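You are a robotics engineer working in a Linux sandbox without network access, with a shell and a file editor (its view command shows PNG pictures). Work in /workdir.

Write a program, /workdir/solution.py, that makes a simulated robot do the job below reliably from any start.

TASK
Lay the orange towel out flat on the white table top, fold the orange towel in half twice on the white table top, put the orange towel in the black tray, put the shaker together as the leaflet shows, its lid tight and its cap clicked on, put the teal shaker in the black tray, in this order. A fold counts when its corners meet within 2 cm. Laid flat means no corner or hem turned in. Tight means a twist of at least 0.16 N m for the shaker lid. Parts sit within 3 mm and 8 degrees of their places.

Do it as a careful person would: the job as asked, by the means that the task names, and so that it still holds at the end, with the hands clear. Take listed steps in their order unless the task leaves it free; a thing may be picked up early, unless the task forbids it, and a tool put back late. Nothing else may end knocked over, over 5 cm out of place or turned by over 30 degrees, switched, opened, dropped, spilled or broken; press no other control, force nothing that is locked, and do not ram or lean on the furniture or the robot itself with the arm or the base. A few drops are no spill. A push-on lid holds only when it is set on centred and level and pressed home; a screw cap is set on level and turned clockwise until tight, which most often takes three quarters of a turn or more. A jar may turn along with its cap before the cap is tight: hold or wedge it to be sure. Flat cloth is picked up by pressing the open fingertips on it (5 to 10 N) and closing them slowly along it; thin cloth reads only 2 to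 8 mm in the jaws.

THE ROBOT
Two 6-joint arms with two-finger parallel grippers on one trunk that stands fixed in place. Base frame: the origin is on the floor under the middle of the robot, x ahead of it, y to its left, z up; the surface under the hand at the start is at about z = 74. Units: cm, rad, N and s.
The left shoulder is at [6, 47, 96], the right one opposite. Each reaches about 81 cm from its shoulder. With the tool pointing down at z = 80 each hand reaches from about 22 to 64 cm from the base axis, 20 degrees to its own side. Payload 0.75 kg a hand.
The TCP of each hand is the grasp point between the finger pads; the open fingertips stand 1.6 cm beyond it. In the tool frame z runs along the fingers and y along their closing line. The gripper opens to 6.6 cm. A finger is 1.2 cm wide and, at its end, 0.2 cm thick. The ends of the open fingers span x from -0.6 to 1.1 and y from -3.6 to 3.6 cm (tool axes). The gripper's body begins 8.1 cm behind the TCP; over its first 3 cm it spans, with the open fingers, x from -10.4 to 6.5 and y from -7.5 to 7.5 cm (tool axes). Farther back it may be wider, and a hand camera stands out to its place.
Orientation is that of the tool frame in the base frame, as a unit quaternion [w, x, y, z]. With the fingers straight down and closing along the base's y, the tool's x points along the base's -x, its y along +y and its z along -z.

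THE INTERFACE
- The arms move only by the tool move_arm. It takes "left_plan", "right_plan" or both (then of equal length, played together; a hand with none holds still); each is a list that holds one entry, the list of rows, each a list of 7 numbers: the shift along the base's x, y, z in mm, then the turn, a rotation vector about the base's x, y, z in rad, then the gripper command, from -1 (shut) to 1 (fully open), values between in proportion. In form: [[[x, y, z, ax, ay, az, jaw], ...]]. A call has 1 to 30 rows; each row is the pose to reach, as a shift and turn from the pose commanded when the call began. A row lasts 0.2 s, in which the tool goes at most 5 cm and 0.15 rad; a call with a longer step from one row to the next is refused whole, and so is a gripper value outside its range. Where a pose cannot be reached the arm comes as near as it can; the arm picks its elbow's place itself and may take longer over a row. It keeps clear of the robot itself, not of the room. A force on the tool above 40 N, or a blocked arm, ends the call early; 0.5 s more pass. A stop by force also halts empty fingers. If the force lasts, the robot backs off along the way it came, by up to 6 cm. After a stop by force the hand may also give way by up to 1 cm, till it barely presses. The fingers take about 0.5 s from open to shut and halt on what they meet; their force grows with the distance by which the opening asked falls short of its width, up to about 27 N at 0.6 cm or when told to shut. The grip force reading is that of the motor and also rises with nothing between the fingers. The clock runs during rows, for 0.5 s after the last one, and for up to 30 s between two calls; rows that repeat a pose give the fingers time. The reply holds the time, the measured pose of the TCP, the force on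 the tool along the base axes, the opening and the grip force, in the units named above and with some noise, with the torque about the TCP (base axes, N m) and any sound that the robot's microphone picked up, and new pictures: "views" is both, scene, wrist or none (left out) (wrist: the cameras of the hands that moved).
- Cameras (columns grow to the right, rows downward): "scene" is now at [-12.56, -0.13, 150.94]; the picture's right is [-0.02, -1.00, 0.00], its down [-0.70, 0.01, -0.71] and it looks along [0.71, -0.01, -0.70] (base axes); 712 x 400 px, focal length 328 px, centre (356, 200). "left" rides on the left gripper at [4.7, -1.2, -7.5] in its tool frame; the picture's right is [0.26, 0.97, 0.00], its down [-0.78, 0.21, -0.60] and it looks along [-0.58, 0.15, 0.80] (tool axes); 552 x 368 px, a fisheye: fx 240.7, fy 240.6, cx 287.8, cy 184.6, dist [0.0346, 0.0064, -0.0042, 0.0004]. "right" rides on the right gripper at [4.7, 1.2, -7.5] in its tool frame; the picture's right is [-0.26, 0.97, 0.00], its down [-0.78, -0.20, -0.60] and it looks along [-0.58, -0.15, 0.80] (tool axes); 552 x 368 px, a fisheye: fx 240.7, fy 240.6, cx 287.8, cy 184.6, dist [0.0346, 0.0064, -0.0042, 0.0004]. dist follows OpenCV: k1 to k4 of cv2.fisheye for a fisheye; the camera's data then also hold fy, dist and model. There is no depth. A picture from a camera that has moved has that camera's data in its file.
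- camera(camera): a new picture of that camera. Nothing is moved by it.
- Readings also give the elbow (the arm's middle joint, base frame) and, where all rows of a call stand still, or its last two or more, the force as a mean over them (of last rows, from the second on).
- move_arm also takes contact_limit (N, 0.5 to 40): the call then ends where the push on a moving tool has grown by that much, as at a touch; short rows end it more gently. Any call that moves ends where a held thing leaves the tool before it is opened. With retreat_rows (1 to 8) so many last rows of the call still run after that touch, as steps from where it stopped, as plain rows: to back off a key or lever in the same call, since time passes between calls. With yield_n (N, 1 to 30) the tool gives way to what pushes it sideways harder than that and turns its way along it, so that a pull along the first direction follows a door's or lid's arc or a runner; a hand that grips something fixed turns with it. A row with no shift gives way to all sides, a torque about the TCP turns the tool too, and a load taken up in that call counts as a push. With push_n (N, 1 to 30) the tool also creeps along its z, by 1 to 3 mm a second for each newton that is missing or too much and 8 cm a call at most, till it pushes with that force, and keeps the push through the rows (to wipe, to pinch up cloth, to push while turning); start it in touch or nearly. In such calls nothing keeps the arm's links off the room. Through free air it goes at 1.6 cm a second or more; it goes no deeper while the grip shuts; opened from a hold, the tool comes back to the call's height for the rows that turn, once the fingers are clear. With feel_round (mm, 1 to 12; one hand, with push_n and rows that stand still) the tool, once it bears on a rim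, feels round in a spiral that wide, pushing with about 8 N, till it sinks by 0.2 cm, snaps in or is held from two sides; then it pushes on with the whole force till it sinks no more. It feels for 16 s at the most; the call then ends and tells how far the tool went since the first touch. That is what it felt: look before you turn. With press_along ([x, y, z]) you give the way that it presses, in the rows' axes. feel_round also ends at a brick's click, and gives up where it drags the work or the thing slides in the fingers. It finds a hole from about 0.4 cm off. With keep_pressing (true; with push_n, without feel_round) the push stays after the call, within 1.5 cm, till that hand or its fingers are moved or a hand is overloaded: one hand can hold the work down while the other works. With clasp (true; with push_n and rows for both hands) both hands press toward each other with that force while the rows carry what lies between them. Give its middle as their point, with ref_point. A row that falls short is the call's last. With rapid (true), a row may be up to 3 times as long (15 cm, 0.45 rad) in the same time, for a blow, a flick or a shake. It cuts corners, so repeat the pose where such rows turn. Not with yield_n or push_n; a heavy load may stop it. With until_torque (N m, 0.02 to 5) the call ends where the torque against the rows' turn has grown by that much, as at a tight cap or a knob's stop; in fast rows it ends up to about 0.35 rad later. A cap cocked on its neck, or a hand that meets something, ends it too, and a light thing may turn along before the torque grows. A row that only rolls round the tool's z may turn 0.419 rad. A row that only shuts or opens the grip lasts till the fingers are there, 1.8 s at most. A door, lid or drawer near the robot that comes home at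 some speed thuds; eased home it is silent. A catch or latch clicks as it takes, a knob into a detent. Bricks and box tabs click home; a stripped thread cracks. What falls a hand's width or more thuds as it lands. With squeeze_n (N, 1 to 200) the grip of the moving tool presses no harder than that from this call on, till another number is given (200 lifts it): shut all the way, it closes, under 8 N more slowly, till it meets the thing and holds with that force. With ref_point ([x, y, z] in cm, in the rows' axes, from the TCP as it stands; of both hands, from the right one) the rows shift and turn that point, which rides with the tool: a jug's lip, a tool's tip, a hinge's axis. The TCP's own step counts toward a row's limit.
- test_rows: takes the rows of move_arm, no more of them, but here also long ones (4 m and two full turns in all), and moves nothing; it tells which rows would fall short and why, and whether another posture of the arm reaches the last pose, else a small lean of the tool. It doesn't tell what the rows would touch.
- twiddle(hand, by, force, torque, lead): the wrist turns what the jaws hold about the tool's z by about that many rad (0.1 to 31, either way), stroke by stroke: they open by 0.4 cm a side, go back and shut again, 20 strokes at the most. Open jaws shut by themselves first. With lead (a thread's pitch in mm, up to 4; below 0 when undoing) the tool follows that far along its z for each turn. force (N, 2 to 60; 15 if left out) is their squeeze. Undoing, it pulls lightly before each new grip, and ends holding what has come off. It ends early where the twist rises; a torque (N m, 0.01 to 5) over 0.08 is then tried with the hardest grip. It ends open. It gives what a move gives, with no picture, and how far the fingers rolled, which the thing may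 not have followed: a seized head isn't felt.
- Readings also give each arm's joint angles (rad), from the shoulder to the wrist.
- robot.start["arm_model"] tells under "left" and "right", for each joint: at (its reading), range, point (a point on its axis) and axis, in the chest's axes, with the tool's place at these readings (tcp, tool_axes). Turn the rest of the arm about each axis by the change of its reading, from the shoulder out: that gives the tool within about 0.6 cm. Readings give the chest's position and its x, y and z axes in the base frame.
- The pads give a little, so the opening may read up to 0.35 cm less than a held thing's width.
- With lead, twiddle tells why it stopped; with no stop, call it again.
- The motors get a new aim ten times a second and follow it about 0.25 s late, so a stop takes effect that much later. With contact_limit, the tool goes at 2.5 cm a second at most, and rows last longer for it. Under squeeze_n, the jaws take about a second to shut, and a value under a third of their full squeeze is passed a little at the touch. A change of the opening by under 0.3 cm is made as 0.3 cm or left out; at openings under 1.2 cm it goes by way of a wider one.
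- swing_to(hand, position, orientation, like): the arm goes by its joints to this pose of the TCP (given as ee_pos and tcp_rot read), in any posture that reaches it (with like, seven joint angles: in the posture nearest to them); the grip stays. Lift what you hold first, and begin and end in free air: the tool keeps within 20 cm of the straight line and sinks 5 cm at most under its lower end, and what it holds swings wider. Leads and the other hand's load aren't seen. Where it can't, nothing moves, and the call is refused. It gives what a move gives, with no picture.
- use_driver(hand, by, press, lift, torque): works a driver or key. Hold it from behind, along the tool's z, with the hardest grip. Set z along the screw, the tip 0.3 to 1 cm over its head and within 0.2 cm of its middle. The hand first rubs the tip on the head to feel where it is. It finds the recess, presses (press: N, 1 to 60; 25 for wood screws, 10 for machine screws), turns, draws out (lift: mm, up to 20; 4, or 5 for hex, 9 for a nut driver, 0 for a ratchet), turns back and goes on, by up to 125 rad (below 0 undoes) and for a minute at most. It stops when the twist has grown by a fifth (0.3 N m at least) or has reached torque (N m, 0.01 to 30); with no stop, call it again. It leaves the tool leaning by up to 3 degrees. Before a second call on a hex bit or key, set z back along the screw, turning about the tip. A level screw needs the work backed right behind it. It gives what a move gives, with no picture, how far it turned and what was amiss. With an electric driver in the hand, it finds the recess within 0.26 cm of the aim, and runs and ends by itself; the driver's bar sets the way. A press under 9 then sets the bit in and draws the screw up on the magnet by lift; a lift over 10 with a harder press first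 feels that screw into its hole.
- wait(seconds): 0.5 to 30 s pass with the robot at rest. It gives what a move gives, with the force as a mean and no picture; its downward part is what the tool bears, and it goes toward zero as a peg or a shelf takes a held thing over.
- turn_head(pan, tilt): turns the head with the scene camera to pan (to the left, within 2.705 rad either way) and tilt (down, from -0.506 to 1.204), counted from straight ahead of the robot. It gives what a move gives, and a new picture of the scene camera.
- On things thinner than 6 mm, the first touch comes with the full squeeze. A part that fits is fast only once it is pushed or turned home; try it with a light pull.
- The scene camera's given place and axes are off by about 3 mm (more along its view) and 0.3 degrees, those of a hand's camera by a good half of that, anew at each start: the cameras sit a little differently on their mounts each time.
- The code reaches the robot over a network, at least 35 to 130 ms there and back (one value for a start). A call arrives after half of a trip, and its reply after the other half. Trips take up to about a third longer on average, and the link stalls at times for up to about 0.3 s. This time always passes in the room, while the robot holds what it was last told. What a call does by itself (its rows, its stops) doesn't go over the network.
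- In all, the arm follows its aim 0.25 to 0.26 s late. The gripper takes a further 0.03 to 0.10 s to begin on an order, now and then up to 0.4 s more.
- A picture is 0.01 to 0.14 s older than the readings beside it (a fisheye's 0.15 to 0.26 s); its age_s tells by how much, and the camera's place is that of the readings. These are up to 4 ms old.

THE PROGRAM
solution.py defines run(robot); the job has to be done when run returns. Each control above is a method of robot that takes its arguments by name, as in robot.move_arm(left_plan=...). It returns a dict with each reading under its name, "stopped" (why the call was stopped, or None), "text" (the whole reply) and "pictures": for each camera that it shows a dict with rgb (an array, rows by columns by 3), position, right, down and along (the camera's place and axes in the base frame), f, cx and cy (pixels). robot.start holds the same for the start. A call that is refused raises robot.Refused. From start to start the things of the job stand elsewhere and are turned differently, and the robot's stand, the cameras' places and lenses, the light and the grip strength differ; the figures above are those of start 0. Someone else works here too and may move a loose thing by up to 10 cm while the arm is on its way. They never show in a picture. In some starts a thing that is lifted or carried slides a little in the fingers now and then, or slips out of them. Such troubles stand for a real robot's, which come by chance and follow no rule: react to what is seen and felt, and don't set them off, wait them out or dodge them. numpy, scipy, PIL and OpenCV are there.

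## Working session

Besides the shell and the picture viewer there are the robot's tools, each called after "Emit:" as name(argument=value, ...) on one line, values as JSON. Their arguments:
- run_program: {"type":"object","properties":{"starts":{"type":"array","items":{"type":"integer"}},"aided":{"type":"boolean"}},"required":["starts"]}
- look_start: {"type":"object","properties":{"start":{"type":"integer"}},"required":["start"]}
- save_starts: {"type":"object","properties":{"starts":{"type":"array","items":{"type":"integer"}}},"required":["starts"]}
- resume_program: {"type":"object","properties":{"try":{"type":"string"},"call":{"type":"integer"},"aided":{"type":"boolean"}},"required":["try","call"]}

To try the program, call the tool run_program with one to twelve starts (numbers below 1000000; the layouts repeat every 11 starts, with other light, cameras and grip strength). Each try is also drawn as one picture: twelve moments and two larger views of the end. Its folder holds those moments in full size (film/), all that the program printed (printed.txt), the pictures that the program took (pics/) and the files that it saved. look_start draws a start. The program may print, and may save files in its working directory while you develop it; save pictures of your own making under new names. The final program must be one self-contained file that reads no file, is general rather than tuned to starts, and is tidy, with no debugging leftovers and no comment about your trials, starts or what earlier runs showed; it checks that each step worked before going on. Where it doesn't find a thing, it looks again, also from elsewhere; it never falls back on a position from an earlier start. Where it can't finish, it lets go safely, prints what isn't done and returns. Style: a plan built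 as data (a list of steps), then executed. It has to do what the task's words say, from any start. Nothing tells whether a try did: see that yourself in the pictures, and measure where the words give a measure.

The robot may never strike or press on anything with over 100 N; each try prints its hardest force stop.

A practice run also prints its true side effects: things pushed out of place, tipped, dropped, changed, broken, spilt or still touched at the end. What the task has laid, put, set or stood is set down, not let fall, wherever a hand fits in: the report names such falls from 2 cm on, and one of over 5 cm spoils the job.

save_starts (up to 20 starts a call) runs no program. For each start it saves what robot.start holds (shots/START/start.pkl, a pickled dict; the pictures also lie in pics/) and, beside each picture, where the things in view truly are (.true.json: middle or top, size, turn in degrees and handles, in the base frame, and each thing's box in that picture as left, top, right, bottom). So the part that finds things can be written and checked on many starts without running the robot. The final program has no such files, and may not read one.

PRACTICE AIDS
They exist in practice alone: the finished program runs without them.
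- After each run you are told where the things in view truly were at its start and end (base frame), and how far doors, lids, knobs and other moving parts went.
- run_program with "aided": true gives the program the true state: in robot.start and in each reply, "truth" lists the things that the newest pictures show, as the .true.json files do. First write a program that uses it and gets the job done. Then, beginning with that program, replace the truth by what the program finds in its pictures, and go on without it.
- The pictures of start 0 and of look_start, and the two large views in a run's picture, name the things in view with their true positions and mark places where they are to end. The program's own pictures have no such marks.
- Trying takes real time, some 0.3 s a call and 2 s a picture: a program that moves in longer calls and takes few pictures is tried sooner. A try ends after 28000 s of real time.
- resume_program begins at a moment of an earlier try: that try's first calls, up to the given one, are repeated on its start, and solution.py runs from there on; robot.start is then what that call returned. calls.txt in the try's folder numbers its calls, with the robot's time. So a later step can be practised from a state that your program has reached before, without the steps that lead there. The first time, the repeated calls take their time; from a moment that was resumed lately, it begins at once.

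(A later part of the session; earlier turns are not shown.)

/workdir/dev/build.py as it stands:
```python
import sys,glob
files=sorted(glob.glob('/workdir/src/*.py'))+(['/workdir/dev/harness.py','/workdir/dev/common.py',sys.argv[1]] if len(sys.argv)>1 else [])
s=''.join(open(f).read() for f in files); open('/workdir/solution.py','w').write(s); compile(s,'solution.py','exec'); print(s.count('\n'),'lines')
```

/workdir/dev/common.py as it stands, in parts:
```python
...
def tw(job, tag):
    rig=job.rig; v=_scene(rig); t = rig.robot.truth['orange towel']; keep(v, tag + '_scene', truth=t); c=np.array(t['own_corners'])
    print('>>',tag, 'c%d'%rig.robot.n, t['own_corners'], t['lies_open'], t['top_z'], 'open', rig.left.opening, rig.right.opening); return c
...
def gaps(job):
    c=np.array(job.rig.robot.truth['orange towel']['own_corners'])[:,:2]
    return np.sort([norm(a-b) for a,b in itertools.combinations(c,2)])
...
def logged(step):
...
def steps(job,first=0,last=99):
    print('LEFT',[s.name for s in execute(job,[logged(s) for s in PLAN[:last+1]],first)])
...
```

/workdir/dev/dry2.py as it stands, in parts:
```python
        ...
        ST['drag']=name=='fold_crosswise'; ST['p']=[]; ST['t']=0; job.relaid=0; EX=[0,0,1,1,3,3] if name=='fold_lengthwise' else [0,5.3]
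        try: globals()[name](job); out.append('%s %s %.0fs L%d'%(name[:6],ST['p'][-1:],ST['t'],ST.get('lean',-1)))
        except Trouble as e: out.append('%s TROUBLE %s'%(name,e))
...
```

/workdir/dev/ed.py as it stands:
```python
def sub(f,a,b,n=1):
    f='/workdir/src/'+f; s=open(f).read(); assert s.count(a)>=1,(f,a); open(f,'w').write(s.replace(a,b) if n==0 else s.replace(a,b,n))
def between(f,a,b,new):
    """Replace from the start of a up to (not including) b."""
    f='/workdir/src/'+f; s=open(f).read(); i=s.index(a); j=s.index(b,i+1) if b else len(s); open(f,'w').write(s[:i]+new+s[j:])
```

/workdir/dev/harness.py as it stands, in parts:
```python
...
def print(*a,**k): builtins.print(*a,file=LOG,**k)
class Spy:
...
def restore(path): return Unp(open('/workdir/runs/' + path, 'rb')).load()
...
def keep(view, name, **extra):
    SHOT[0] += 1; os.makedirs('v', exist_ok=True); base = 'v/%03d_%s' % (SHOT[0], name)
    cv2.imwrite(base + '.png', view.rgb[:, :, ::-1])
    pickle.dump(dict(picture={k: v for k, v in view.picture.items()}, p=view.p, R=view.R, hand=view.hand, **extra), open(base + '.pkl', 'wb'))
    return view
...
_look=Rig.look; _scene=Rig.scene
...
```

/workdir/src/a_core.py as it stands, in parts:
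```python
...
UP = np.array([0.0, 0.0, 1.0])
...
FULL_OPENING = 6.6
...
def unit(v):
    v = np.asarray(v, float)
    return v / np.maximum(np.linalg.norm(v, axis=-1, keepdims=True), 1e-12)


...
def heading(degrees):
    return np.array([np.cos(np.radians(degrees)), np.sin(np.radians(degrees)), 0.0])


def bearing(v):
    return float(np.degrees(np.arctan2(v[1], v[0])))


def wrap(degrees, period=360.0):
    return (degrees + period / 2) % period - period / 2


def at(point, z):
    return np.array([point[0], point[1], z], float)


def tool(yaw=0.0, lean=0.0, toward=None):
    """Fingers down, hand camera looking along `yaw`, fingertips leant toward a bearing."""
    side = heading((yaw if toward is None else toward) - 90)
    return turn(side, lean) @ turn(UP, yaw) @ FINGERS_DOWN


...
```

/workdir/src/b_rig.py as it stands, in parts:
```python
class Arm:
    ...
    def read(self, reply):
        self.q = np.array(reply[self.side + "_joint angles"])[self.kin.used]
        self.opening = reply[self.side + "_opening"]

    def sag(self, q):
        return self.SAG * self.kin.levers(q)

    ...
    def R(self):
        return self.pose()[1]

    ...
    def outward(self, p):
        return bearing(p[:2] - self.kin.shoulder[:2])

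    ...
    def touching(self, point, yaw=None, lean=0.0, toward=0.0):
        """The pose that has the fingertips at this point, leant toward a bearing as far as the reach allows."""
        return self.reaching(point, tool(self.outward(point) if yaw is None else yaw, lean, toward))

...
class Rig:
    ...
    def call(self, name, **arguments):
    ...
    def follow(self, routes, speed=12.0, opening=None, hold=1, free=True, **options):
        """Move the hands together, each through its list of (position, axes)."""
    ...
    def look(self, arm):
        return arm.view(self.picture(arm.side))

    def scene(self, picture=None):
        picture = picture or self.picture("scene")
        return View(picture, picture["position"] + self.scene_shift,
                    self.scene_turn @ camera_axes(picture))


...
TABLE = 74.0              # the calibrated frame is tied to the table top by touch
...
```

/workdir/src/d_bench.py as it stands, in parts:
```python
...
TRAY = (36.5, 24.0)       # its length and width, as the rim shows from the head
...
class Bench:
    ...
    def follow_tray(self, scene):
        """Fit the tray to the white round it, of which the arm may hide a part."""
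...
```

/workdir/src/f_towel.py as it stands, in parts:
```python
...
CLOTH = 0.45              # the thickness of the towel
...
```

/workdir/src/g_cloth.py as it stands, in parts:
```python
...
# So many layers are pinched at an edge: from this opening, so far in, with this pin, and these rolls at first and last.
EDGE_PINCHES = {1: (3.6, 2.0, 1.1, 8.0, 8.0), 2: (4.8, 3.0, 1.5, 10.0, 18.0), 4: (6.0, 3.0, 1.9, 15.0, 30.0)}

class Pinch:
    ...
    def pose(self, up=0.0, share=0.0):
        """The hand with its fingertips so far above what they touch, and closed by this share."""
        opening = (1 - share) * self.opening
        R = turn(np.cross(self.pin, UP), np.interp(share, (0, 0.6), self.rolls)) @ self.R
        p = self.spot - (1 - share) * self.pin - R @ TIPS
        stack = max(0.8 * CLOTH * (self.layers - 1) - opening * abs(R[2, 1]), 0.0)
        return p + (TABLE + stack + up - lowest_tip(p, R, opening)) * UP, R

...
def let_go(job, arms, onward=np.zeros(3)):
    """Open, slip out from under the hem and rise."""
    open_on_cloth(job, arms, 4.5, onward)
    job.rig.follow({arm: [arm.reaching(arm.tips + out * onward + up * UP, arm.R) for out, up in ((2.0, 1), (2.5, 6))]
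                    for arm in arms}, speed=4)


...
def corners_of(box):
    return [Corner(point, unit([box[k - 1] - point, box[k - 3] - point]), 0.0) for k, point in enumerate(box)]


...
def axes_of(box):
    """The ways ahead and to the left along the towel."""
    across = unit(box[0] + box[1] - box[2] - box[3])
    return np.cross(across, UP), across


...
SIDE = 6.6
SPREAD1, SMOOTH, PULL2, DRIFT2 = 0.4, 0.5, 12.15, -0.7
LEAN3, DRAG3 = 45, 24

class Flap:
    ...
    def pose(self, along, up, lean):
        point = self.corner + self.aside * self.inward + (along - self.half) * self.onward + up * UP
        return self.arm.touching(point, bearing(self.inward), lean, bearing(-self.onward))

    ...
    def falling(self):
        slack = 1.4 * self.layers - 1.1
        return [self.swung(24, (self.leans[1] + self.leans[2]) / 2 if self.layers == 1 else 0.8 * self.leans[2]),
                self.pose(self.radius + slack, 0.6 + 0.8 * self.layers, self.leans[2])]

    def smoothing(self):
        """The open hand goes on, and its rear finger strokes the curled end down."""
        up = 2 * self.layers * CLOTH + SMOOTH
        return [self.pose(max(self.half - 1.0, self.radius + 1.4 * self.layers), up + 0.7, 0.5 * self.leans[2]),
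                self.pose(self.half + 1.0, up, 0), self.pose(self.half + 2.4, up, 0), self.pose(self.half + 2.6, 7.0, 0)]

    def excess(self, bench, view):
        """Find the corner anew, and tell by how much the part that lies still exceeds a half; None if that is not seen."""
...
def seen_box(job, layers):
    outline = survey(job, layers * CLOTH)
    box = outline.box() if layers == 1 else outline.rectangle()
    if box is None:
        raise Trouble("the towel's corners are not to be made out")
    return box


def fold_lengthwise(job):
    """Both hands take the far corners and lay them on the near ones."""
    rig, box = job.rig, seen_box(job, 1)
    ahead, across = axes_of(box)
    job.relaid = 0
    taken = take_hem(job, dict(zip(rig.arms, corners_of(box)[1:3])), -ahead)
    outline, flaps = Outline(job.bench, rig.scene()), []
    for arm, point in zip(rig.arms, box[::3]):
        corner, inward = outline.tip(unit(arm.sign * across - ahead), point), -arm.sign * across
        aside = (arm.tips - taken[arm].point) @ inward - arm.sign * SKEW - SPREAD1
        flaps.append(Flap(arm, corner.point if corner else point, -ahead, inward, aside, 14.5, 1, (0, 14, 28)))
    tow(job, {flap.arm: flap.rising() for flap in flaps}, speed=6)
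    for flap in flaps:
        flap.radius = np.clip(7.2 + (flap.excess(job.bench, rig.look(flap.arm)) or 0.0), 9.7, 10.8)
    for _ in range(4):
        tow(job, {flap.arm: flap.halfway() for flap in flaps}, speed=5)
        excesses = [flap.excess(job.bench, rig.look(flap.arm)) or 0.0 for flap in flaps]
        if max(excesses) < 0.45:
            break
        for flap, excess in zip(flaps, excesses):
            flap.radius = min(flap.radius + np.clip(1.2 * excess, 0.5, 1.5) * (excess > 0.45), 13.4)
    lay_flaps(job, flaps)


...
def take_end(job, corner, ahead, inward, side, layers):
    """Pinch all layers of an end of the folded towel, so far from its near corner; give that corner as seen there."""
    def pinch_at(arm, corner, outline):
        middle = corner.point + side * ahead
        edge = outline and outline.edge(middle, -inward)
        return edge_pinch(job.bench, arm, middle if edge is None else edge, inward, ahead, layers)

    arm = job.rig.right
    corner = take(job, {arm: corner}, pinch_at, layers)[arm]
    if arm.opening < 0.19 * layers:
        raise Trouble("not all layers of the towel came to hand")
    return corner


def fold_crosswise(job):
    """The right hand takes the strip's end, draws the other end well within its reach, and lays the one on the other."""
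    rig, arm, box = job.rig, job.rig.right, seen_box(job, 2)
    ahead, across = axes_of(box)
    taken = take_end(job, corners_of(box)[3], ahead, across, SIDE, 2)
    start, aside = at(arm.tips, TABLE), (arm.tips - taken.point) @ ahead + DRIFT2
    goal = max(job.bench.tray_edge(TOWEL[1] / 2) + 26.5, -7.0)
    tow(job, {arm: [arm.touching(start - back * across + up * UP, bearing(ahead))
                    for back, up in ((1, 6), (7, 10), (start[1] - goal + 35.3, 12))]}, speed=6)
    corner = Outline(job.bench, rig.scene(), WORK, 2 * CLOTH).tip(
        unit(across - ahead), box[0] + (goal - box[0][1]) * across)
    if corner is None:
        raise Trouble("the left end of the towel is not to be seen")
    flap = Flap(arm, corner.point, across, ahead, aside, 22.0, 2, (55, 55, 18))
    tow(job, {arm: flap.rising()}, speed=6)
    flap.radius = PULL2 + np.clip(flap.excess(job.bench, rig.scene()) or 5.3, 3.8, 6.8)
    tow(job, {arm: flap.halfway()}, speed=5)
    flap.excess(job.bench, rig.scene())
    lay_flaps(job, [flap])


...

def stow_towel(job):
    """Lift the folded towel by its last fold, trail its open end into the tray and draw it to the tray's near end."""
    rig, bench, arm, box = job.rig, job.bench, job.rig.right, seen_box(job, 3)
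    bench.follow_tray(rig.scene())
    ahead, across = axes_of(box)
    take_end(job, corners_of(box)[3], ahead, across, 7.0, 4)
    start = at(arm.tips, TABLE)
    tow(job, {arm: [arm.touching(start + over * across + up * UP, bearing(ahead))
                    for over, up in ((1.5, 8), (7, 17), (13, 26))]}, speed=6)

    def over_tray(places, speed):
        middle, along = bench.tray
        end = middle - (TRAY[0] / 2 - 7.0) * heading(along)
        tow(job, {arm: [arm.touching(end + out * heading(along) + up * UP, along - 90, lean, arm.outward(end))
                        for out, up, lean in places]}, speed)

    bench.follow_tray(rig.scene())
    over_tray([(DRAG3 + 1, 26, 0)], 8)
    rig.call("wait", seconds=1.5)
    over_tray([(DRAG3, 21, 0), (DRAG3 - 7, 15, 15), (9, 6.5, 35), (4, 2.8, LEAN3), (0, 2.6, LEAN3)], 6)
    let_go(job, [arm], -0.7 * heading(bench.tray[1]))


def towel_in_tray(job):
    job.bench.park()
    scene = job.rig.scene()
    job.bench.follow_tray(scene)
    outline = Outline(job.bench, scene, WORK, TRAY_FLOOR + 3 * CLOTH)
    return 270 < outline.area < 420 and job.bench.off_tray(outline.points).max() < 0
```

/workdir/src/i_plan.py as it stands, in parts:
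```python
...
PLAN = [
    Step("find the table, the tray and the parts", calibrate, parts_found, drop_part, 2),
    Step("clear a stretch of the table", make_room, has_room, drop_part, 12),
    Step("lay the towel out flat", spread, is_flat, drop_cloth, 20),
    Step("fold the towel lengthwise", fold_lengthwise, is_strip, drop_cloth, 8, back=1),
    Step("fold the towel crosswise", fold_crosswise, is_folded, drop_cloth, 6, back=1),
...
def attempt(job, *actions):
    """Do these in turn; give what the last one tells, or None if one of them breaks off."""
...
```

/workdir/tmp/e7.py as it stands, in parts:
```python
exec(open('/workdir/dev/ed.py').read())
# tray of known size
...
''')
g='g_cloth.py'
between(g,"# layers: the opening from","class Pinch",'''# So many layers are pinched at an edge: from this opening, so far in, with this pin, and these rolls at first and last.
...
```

View /workdir/tmp/m.png

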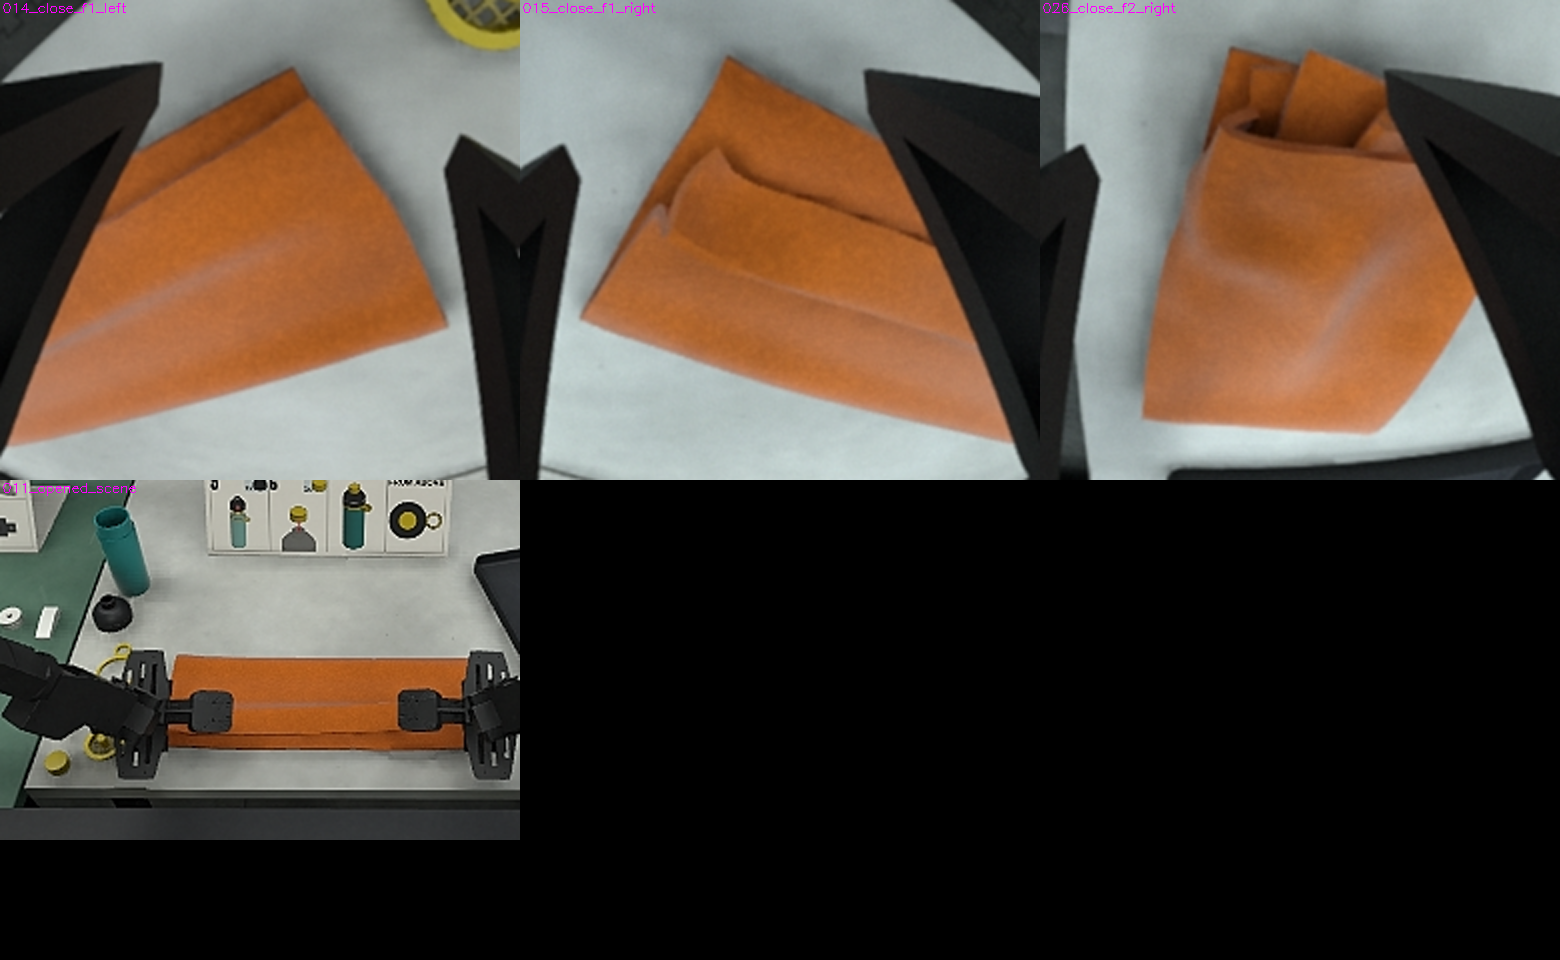

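```bash
cd /workdir && cat > tmp/e8.py <<'E'
exec(open('/workdir/dev/ed.py').read())
g='g_cloth.py'
sub(g,"SPREAD1, SMOOTH, PULL2, DRIFT2 = 0.4, 0.5, 12.15, -0.7\nLEAN3, DRAG3 = 45, 24","SPREAD1, PULL2, DRIFT2, GOAL2 = 0.4, 12.15, -0.7, 26.5\nSLACK = {1: 0.3, 2: 1.7}\nMODE3='turn'")
sub(g,"        slack = 1.4 * self.layers - 1.1\n","        slack = SLACK[self.layers]\n")
sub(g,"""                self.pose(self.radius + slack, 0.6 + 0.8 * self.layers, self.leans[2])]""","""                self.pose(self.radius + min(slack, 1.4 * self.layers - 1.3), 0.6 + 0.8 * self.layers, self.leans[2]),
                self.pose(self.radius + slack, 0.6 + 0.8 * self.layers, self.leans[2])]""")
sub(g,"up = 2 * self.layers * CLOTH + SMOOTH","up = 0.1 + 1.3 * self.layers")
sub(g,"self.radius + 1.4 * self.layers), up + 0.7","self.radius + SLACK[self.layers] + 0.7), up + 0.7")
sub(g,"np.clip(7.2 + (flap.excess(job.bench, rig.look(flap.arm)) or 0.0), 9.7, 10.8)","8.7 + np.clip(flap.excess(job.bench, rig.look(flap.arm)) or 2.5, 1.3, 4.2)")
sub(g,"+ 26.5, -7.0)","+ GOAL2, -7.0)")
between(g,"def stow_towel","def towel_in_tray",'''def trailing(start, way, goal, goal_way, lead=12.0):
    """Places and headings for a hand that trails the folded towel round a bend."""
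    first, last = start - lead * way, goal - lead * goal_way
    knots = np.array([first, first + 13 * way, last - 7 * goal_way, last])
    t = np.linspace(0, 1, 11)[:, None]
    ways = unit(np.hstack([(1 - t) ** 2, 2 * t * (1 - t), t ** 2]) @ np.diff(knots, axis=0))
    return np.hstack([(1 - t) ** 3, 3 * t * (1 - t) ** 2, 3 * t ** 2 * (1 - t), t ** 3]) @ knots + lead * ways, ways


def stow_towel(job):
    """Trail the folded towel by its last fold over the tray's rim, so that its layers stay as they lie."""
    rig, bench, arm, box = job.rig, job.bench, job.rig.right, seen_box(job, 3)
    bench.follow_tray(rig.scene())
    ahead, across = axes_of(box)
    take_end(job, corners_of(box)[3], ahead, across, 7.3, 3)
    bench.follow_tray(rig.scene())
    (middle, along), start = bench.tray, at(arm.tips, TABLE)
    if MODE3 == 'turn':
        goal, way, last = middle + 10.5 * heading(along), heading(along), 2.8
    else:
        now = (start - middle) @ heading(along)
        goal, way, last = middle + (-5.5 + 0.2 * max(-5.5 - now, 0)) * heading(along) + 9.0 * heading(along - 90), heading(along - 90), 4.2
    points, ways = trailing(start + 1.5 * across, -across, goal, way)
    heights = np.minimum(7.5, last + 2.2 * np.arange(len(points))[::-1])
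    poses = [arm.touching(point + up * UP, bearing(way) + 90, 20, bearing(-way)) for point, way, up in zip(points, ways, heights)]
    for part in (poses[:4], poses[4:8], poses[8:]):
        tow(job, {arm: part}, speed=5)
    let_go(job, [arm], 0.7 * way)


def hang_towel(job):
    rig, bench, arm, box = job.rig, job.bench, job.rig.right, seen_box(job, 3)
    bench.follow_tray(rig.scene())
    ahead, across = axes_of(box)
    take_end(job, corners_of(box)[0], ahead, -across, 3.8, 4)
    start = at(arm.tips, TABLE)
    tow(job, {arm: [arm.touching(start - over * across + up * UP, bearing(ahead))
                    for over, up in ((1.5, 8), (7, 17), (14, 27))]}, speed=6)

    def over_tray(places, speed):
        middle, along = bench.tray
        end = middle - (TRAY[0] / 2 - 7.5) * heading(along) + 1.5 * heading(along - 90)
        tow(job, {arm: [arm.touching(end + out * heading(along) + up * UP, along + 90, lean, arm.outward(end))
                        for out, up, lean in places]}, speed)

    bench.follow_tray(rig.scene())
    over_tray([(22, 27, 0)], 8)
    rig.call("wait", seconds=1.5)
    over_tray([(22, 23, 0), (15, 18, 10), (5, 9.5, 25), (0, 5.0, 25), (0, 2.6, 25)], 6)
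    let_go(job, [arm], -0.7 * heading(bench.tray[1]))


''')
sub(g,"4: (6.0, 3.0, 1.9, 15.0, 30.0)}","3: (5.0, 2.5, 1.5, 15.0, 20.0),\n                4: (6.5, 4.8, 2.3, 15.0, 30.0)}")
sub(g,"stack = max(0.8 * CLOTH * (self.layers - 1)","stack = max(0.8 * CLOTH * (self.layers - 1 + (self.layers == 3))")
sub(g,"if arm.opening < 0.19 * layers:","if layers != 3 and arm.opening < (0.38 if layers == 2 else 1.0):")
E
python3 tmp/e8.py
cat > dev/x14.py <<'E'
exec_closeup=None
def closeup(job,tag):
    rig=job.rig; t=rig.robot.truth['orange towel']; c=np.array(t['own_corners']); mid=np.array(t.get('centre',c.mean(0))[:2])
    groups=[(rig.left,c[c[:,1]>mid[1]]),(rig.right,c[c[:,1]<=mid[1]])] if tag=='f1' else [(rig.right,c)]
    for arm,g in groups:
        if not len(g): continue
        p=at(g.mean(0),TABLE); yaw=bearing(mid-p[:2])
        if tag=='f1': yaw=-45*arm.sign
        if abs(wrap(yaw-arm.outward(p)))>140: yaw=arm.outward(p)+140*np.sign(wrap(yaw-arm.outward(p)))
        job.bench.go(arm,*arm.touching(p-1.5*heading(yaw)+6.5*UP,yaw),opening=FULL_OPENING)
        keep(_look(rig,arm),'close_%s_%s'%(tag,arm.side),truth=t)
_tow=tow
def tow(job,routes,speed=8.0):
    _tow(job,routes,speed)
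    if TRACE[0]: print('   tips',*[a.tips for a in routes],'lean',*[int(np.degrees(np.arccos(-a.R[2,2]))) for a in routes]); tw(job,'tow')
TRACE=[0]
def setvar(k):
    g=globals(); g['SLACK'][1]=(0.8,1.8)[k%2]; g['SIDE']=(6.6,4.6)[k//2%2]; g['MODE3']=('turn','across','hang')[k%3]; g['GOAL2']=24 if k%3==2 else 26.5
    pin=(2.4,3.0)[(k//4+k)%2]; EDGE_PINCHES[2]=(4.8,1.4+pin,pin,10.0,18.0)
    if k%3==2: PLAN[5]=PLAN[5]._replace(do=lambda job:hang_towel(job)); PLAN[5].do.__name__='stow_towel'
    print('VARIANT',SLACK[1],SIDE,pin,MODE3)
def cached(robot,k):
    job,_=restore('048_start%d/ck_calibrate.pkl'%k); rig=job.rig; rig.robot=Spy(robot); rig.reply=robot.start
    for arm in rig.arms: arm.read(robot.start); arm.aim=arm.q+arm.sag(arm.q); arm.jaw=1.0
    job.bench.tray=job.bench.tray[:2]
    rig.follow({arm: [((25, 55 * arm.sign, 104), tool())] for arm in rig.arms}, speed=18, opening=FULL_OPENING)
    rig.call("turn_head", pan=0.0, tilt=0.8); job.bench.follow_tray(rig.scene())
    return job
def main(robot):
    import re; k=int(re.search(r'start(\d+)',os.getcwd()).group(1))
    job=cached(robot,k); setvar(k); steps(job,1,1); rig=job.rig; L=[logged(s) for s in PLAN]
    def go(i):
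        ok=attempt(job,L[i].do,L[i].check)
        if not ok: attempt(job,L[i].tidy)
        return ok
    while rig.reply.get('time',0)<LIMIT:
        if not go(2): continue
        if go(3) is None: continue
        attempt(job,lambda j: closeup(j,'f1'))
        if gaps(job)[1]>3.5: continue
        for _ in range(3):
            r=go(4)
            if r is not None or gaps(job)[1]>3.5 or gaps(job)[2]<38: break
        if r is None: continue
        attempt(job,lambda j: closeup(j,'f2'))
        if gaps(job)[5]>6.0: continue
        TRACE[0]=1
        for _ in range(3):
            r=go(5)
            if r is not None or gaps(job)[5]>6.0: break
        TRACE[0]=0
        if r is not None: attempt(job,lambda j: closeup(j,'f3')); break
    attempt(job,clear_hands)
LIMIT=640
E
for m in turn across; do sed -i "s/^MODE3=.*/MODE3='$m'/" src/g_cloth.py; python3 dev/dry2.py 2>&1 | cut -c1-230 | awk -F'|' '{print $3}' | tr '\n' ';'; echo; done; python3 dev/build.py dev/x14.py
```

```text
 stow_t [(20.0, 0)] 40s L6 3; stow_t [(20.0, 0)] 40s L9 3; stow_t [(20.0, 0)] 41s L0 3; stow_t [(20.0, 0)] 41s L5 3; stow_t [(20.0, 0)] 41s L11 3; stow_t [(20.0, 0)] 40s L3 3; stow_t [(20.0, 0)] 41s L16 4; stow_t [(20.0, 0)] 41s L20 3; stow_t [(20.0, 0)] 41s L20 3; stow_t [(20.0, 0)] 41s L17 3; stow_t [(20.0, 0)] 41s L11 3;
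 stow_t [(20.0, 0)] 39s L20 3; stow_t [(20.0, 0)] 37s L20 3; stow_t [(20.0, 0)] 39s L19 3; stow_t [(20.0, 0)] 37s L20 3; stow_t [(20.0, 0)] 39s L20 3; stow_t [(20.0, 0)] 37s L19 3; stow_t [(20.0, 0)] 40s L20 3; stow_t [(20.0, 0)] 37s L20 3; stow_t [(20.0, 0)] 37s L20 3; stow_t [(20.0, 0)] 37s L20 3; stow_t [(20.0, 0)] 38s L19 3;
2618 lines
```

```bash
cd /workdir && sed "s/try: globals()\[name\](job)/globals().update(GOAL2=24,stow_towel=hang_towel)\n        try: globals()[name](job)/" dev/dry2.py > tmp/dry3.py && python3 tmp/dry3.py 2>&1 | awk -F'|' '{print $3}' | tr '\n' ';'
```

```text
 stow_t [(30.0, 0)] 48s L15 4; stow_t [(30.0, 0)] 47s L15 3; stow_t [(30.0, 0)] 48s L18 3; stow_t [(30.0, 0)] 47s L18 3; stow_t [(30.0, 12)] 48s L15 3; stow_t [(30.0, 0)] 47s L15 3; stow_t [(30.0, 0)] 48s L21 3; stow_t [(30.0, 0)] 47s L12 3; stow_t [(30.0, 0)] 47s L12 3; stow_t [(30.0, 0)] 47s L12 3; stow_t [(30.0, 0)] 48s L15 3;
```

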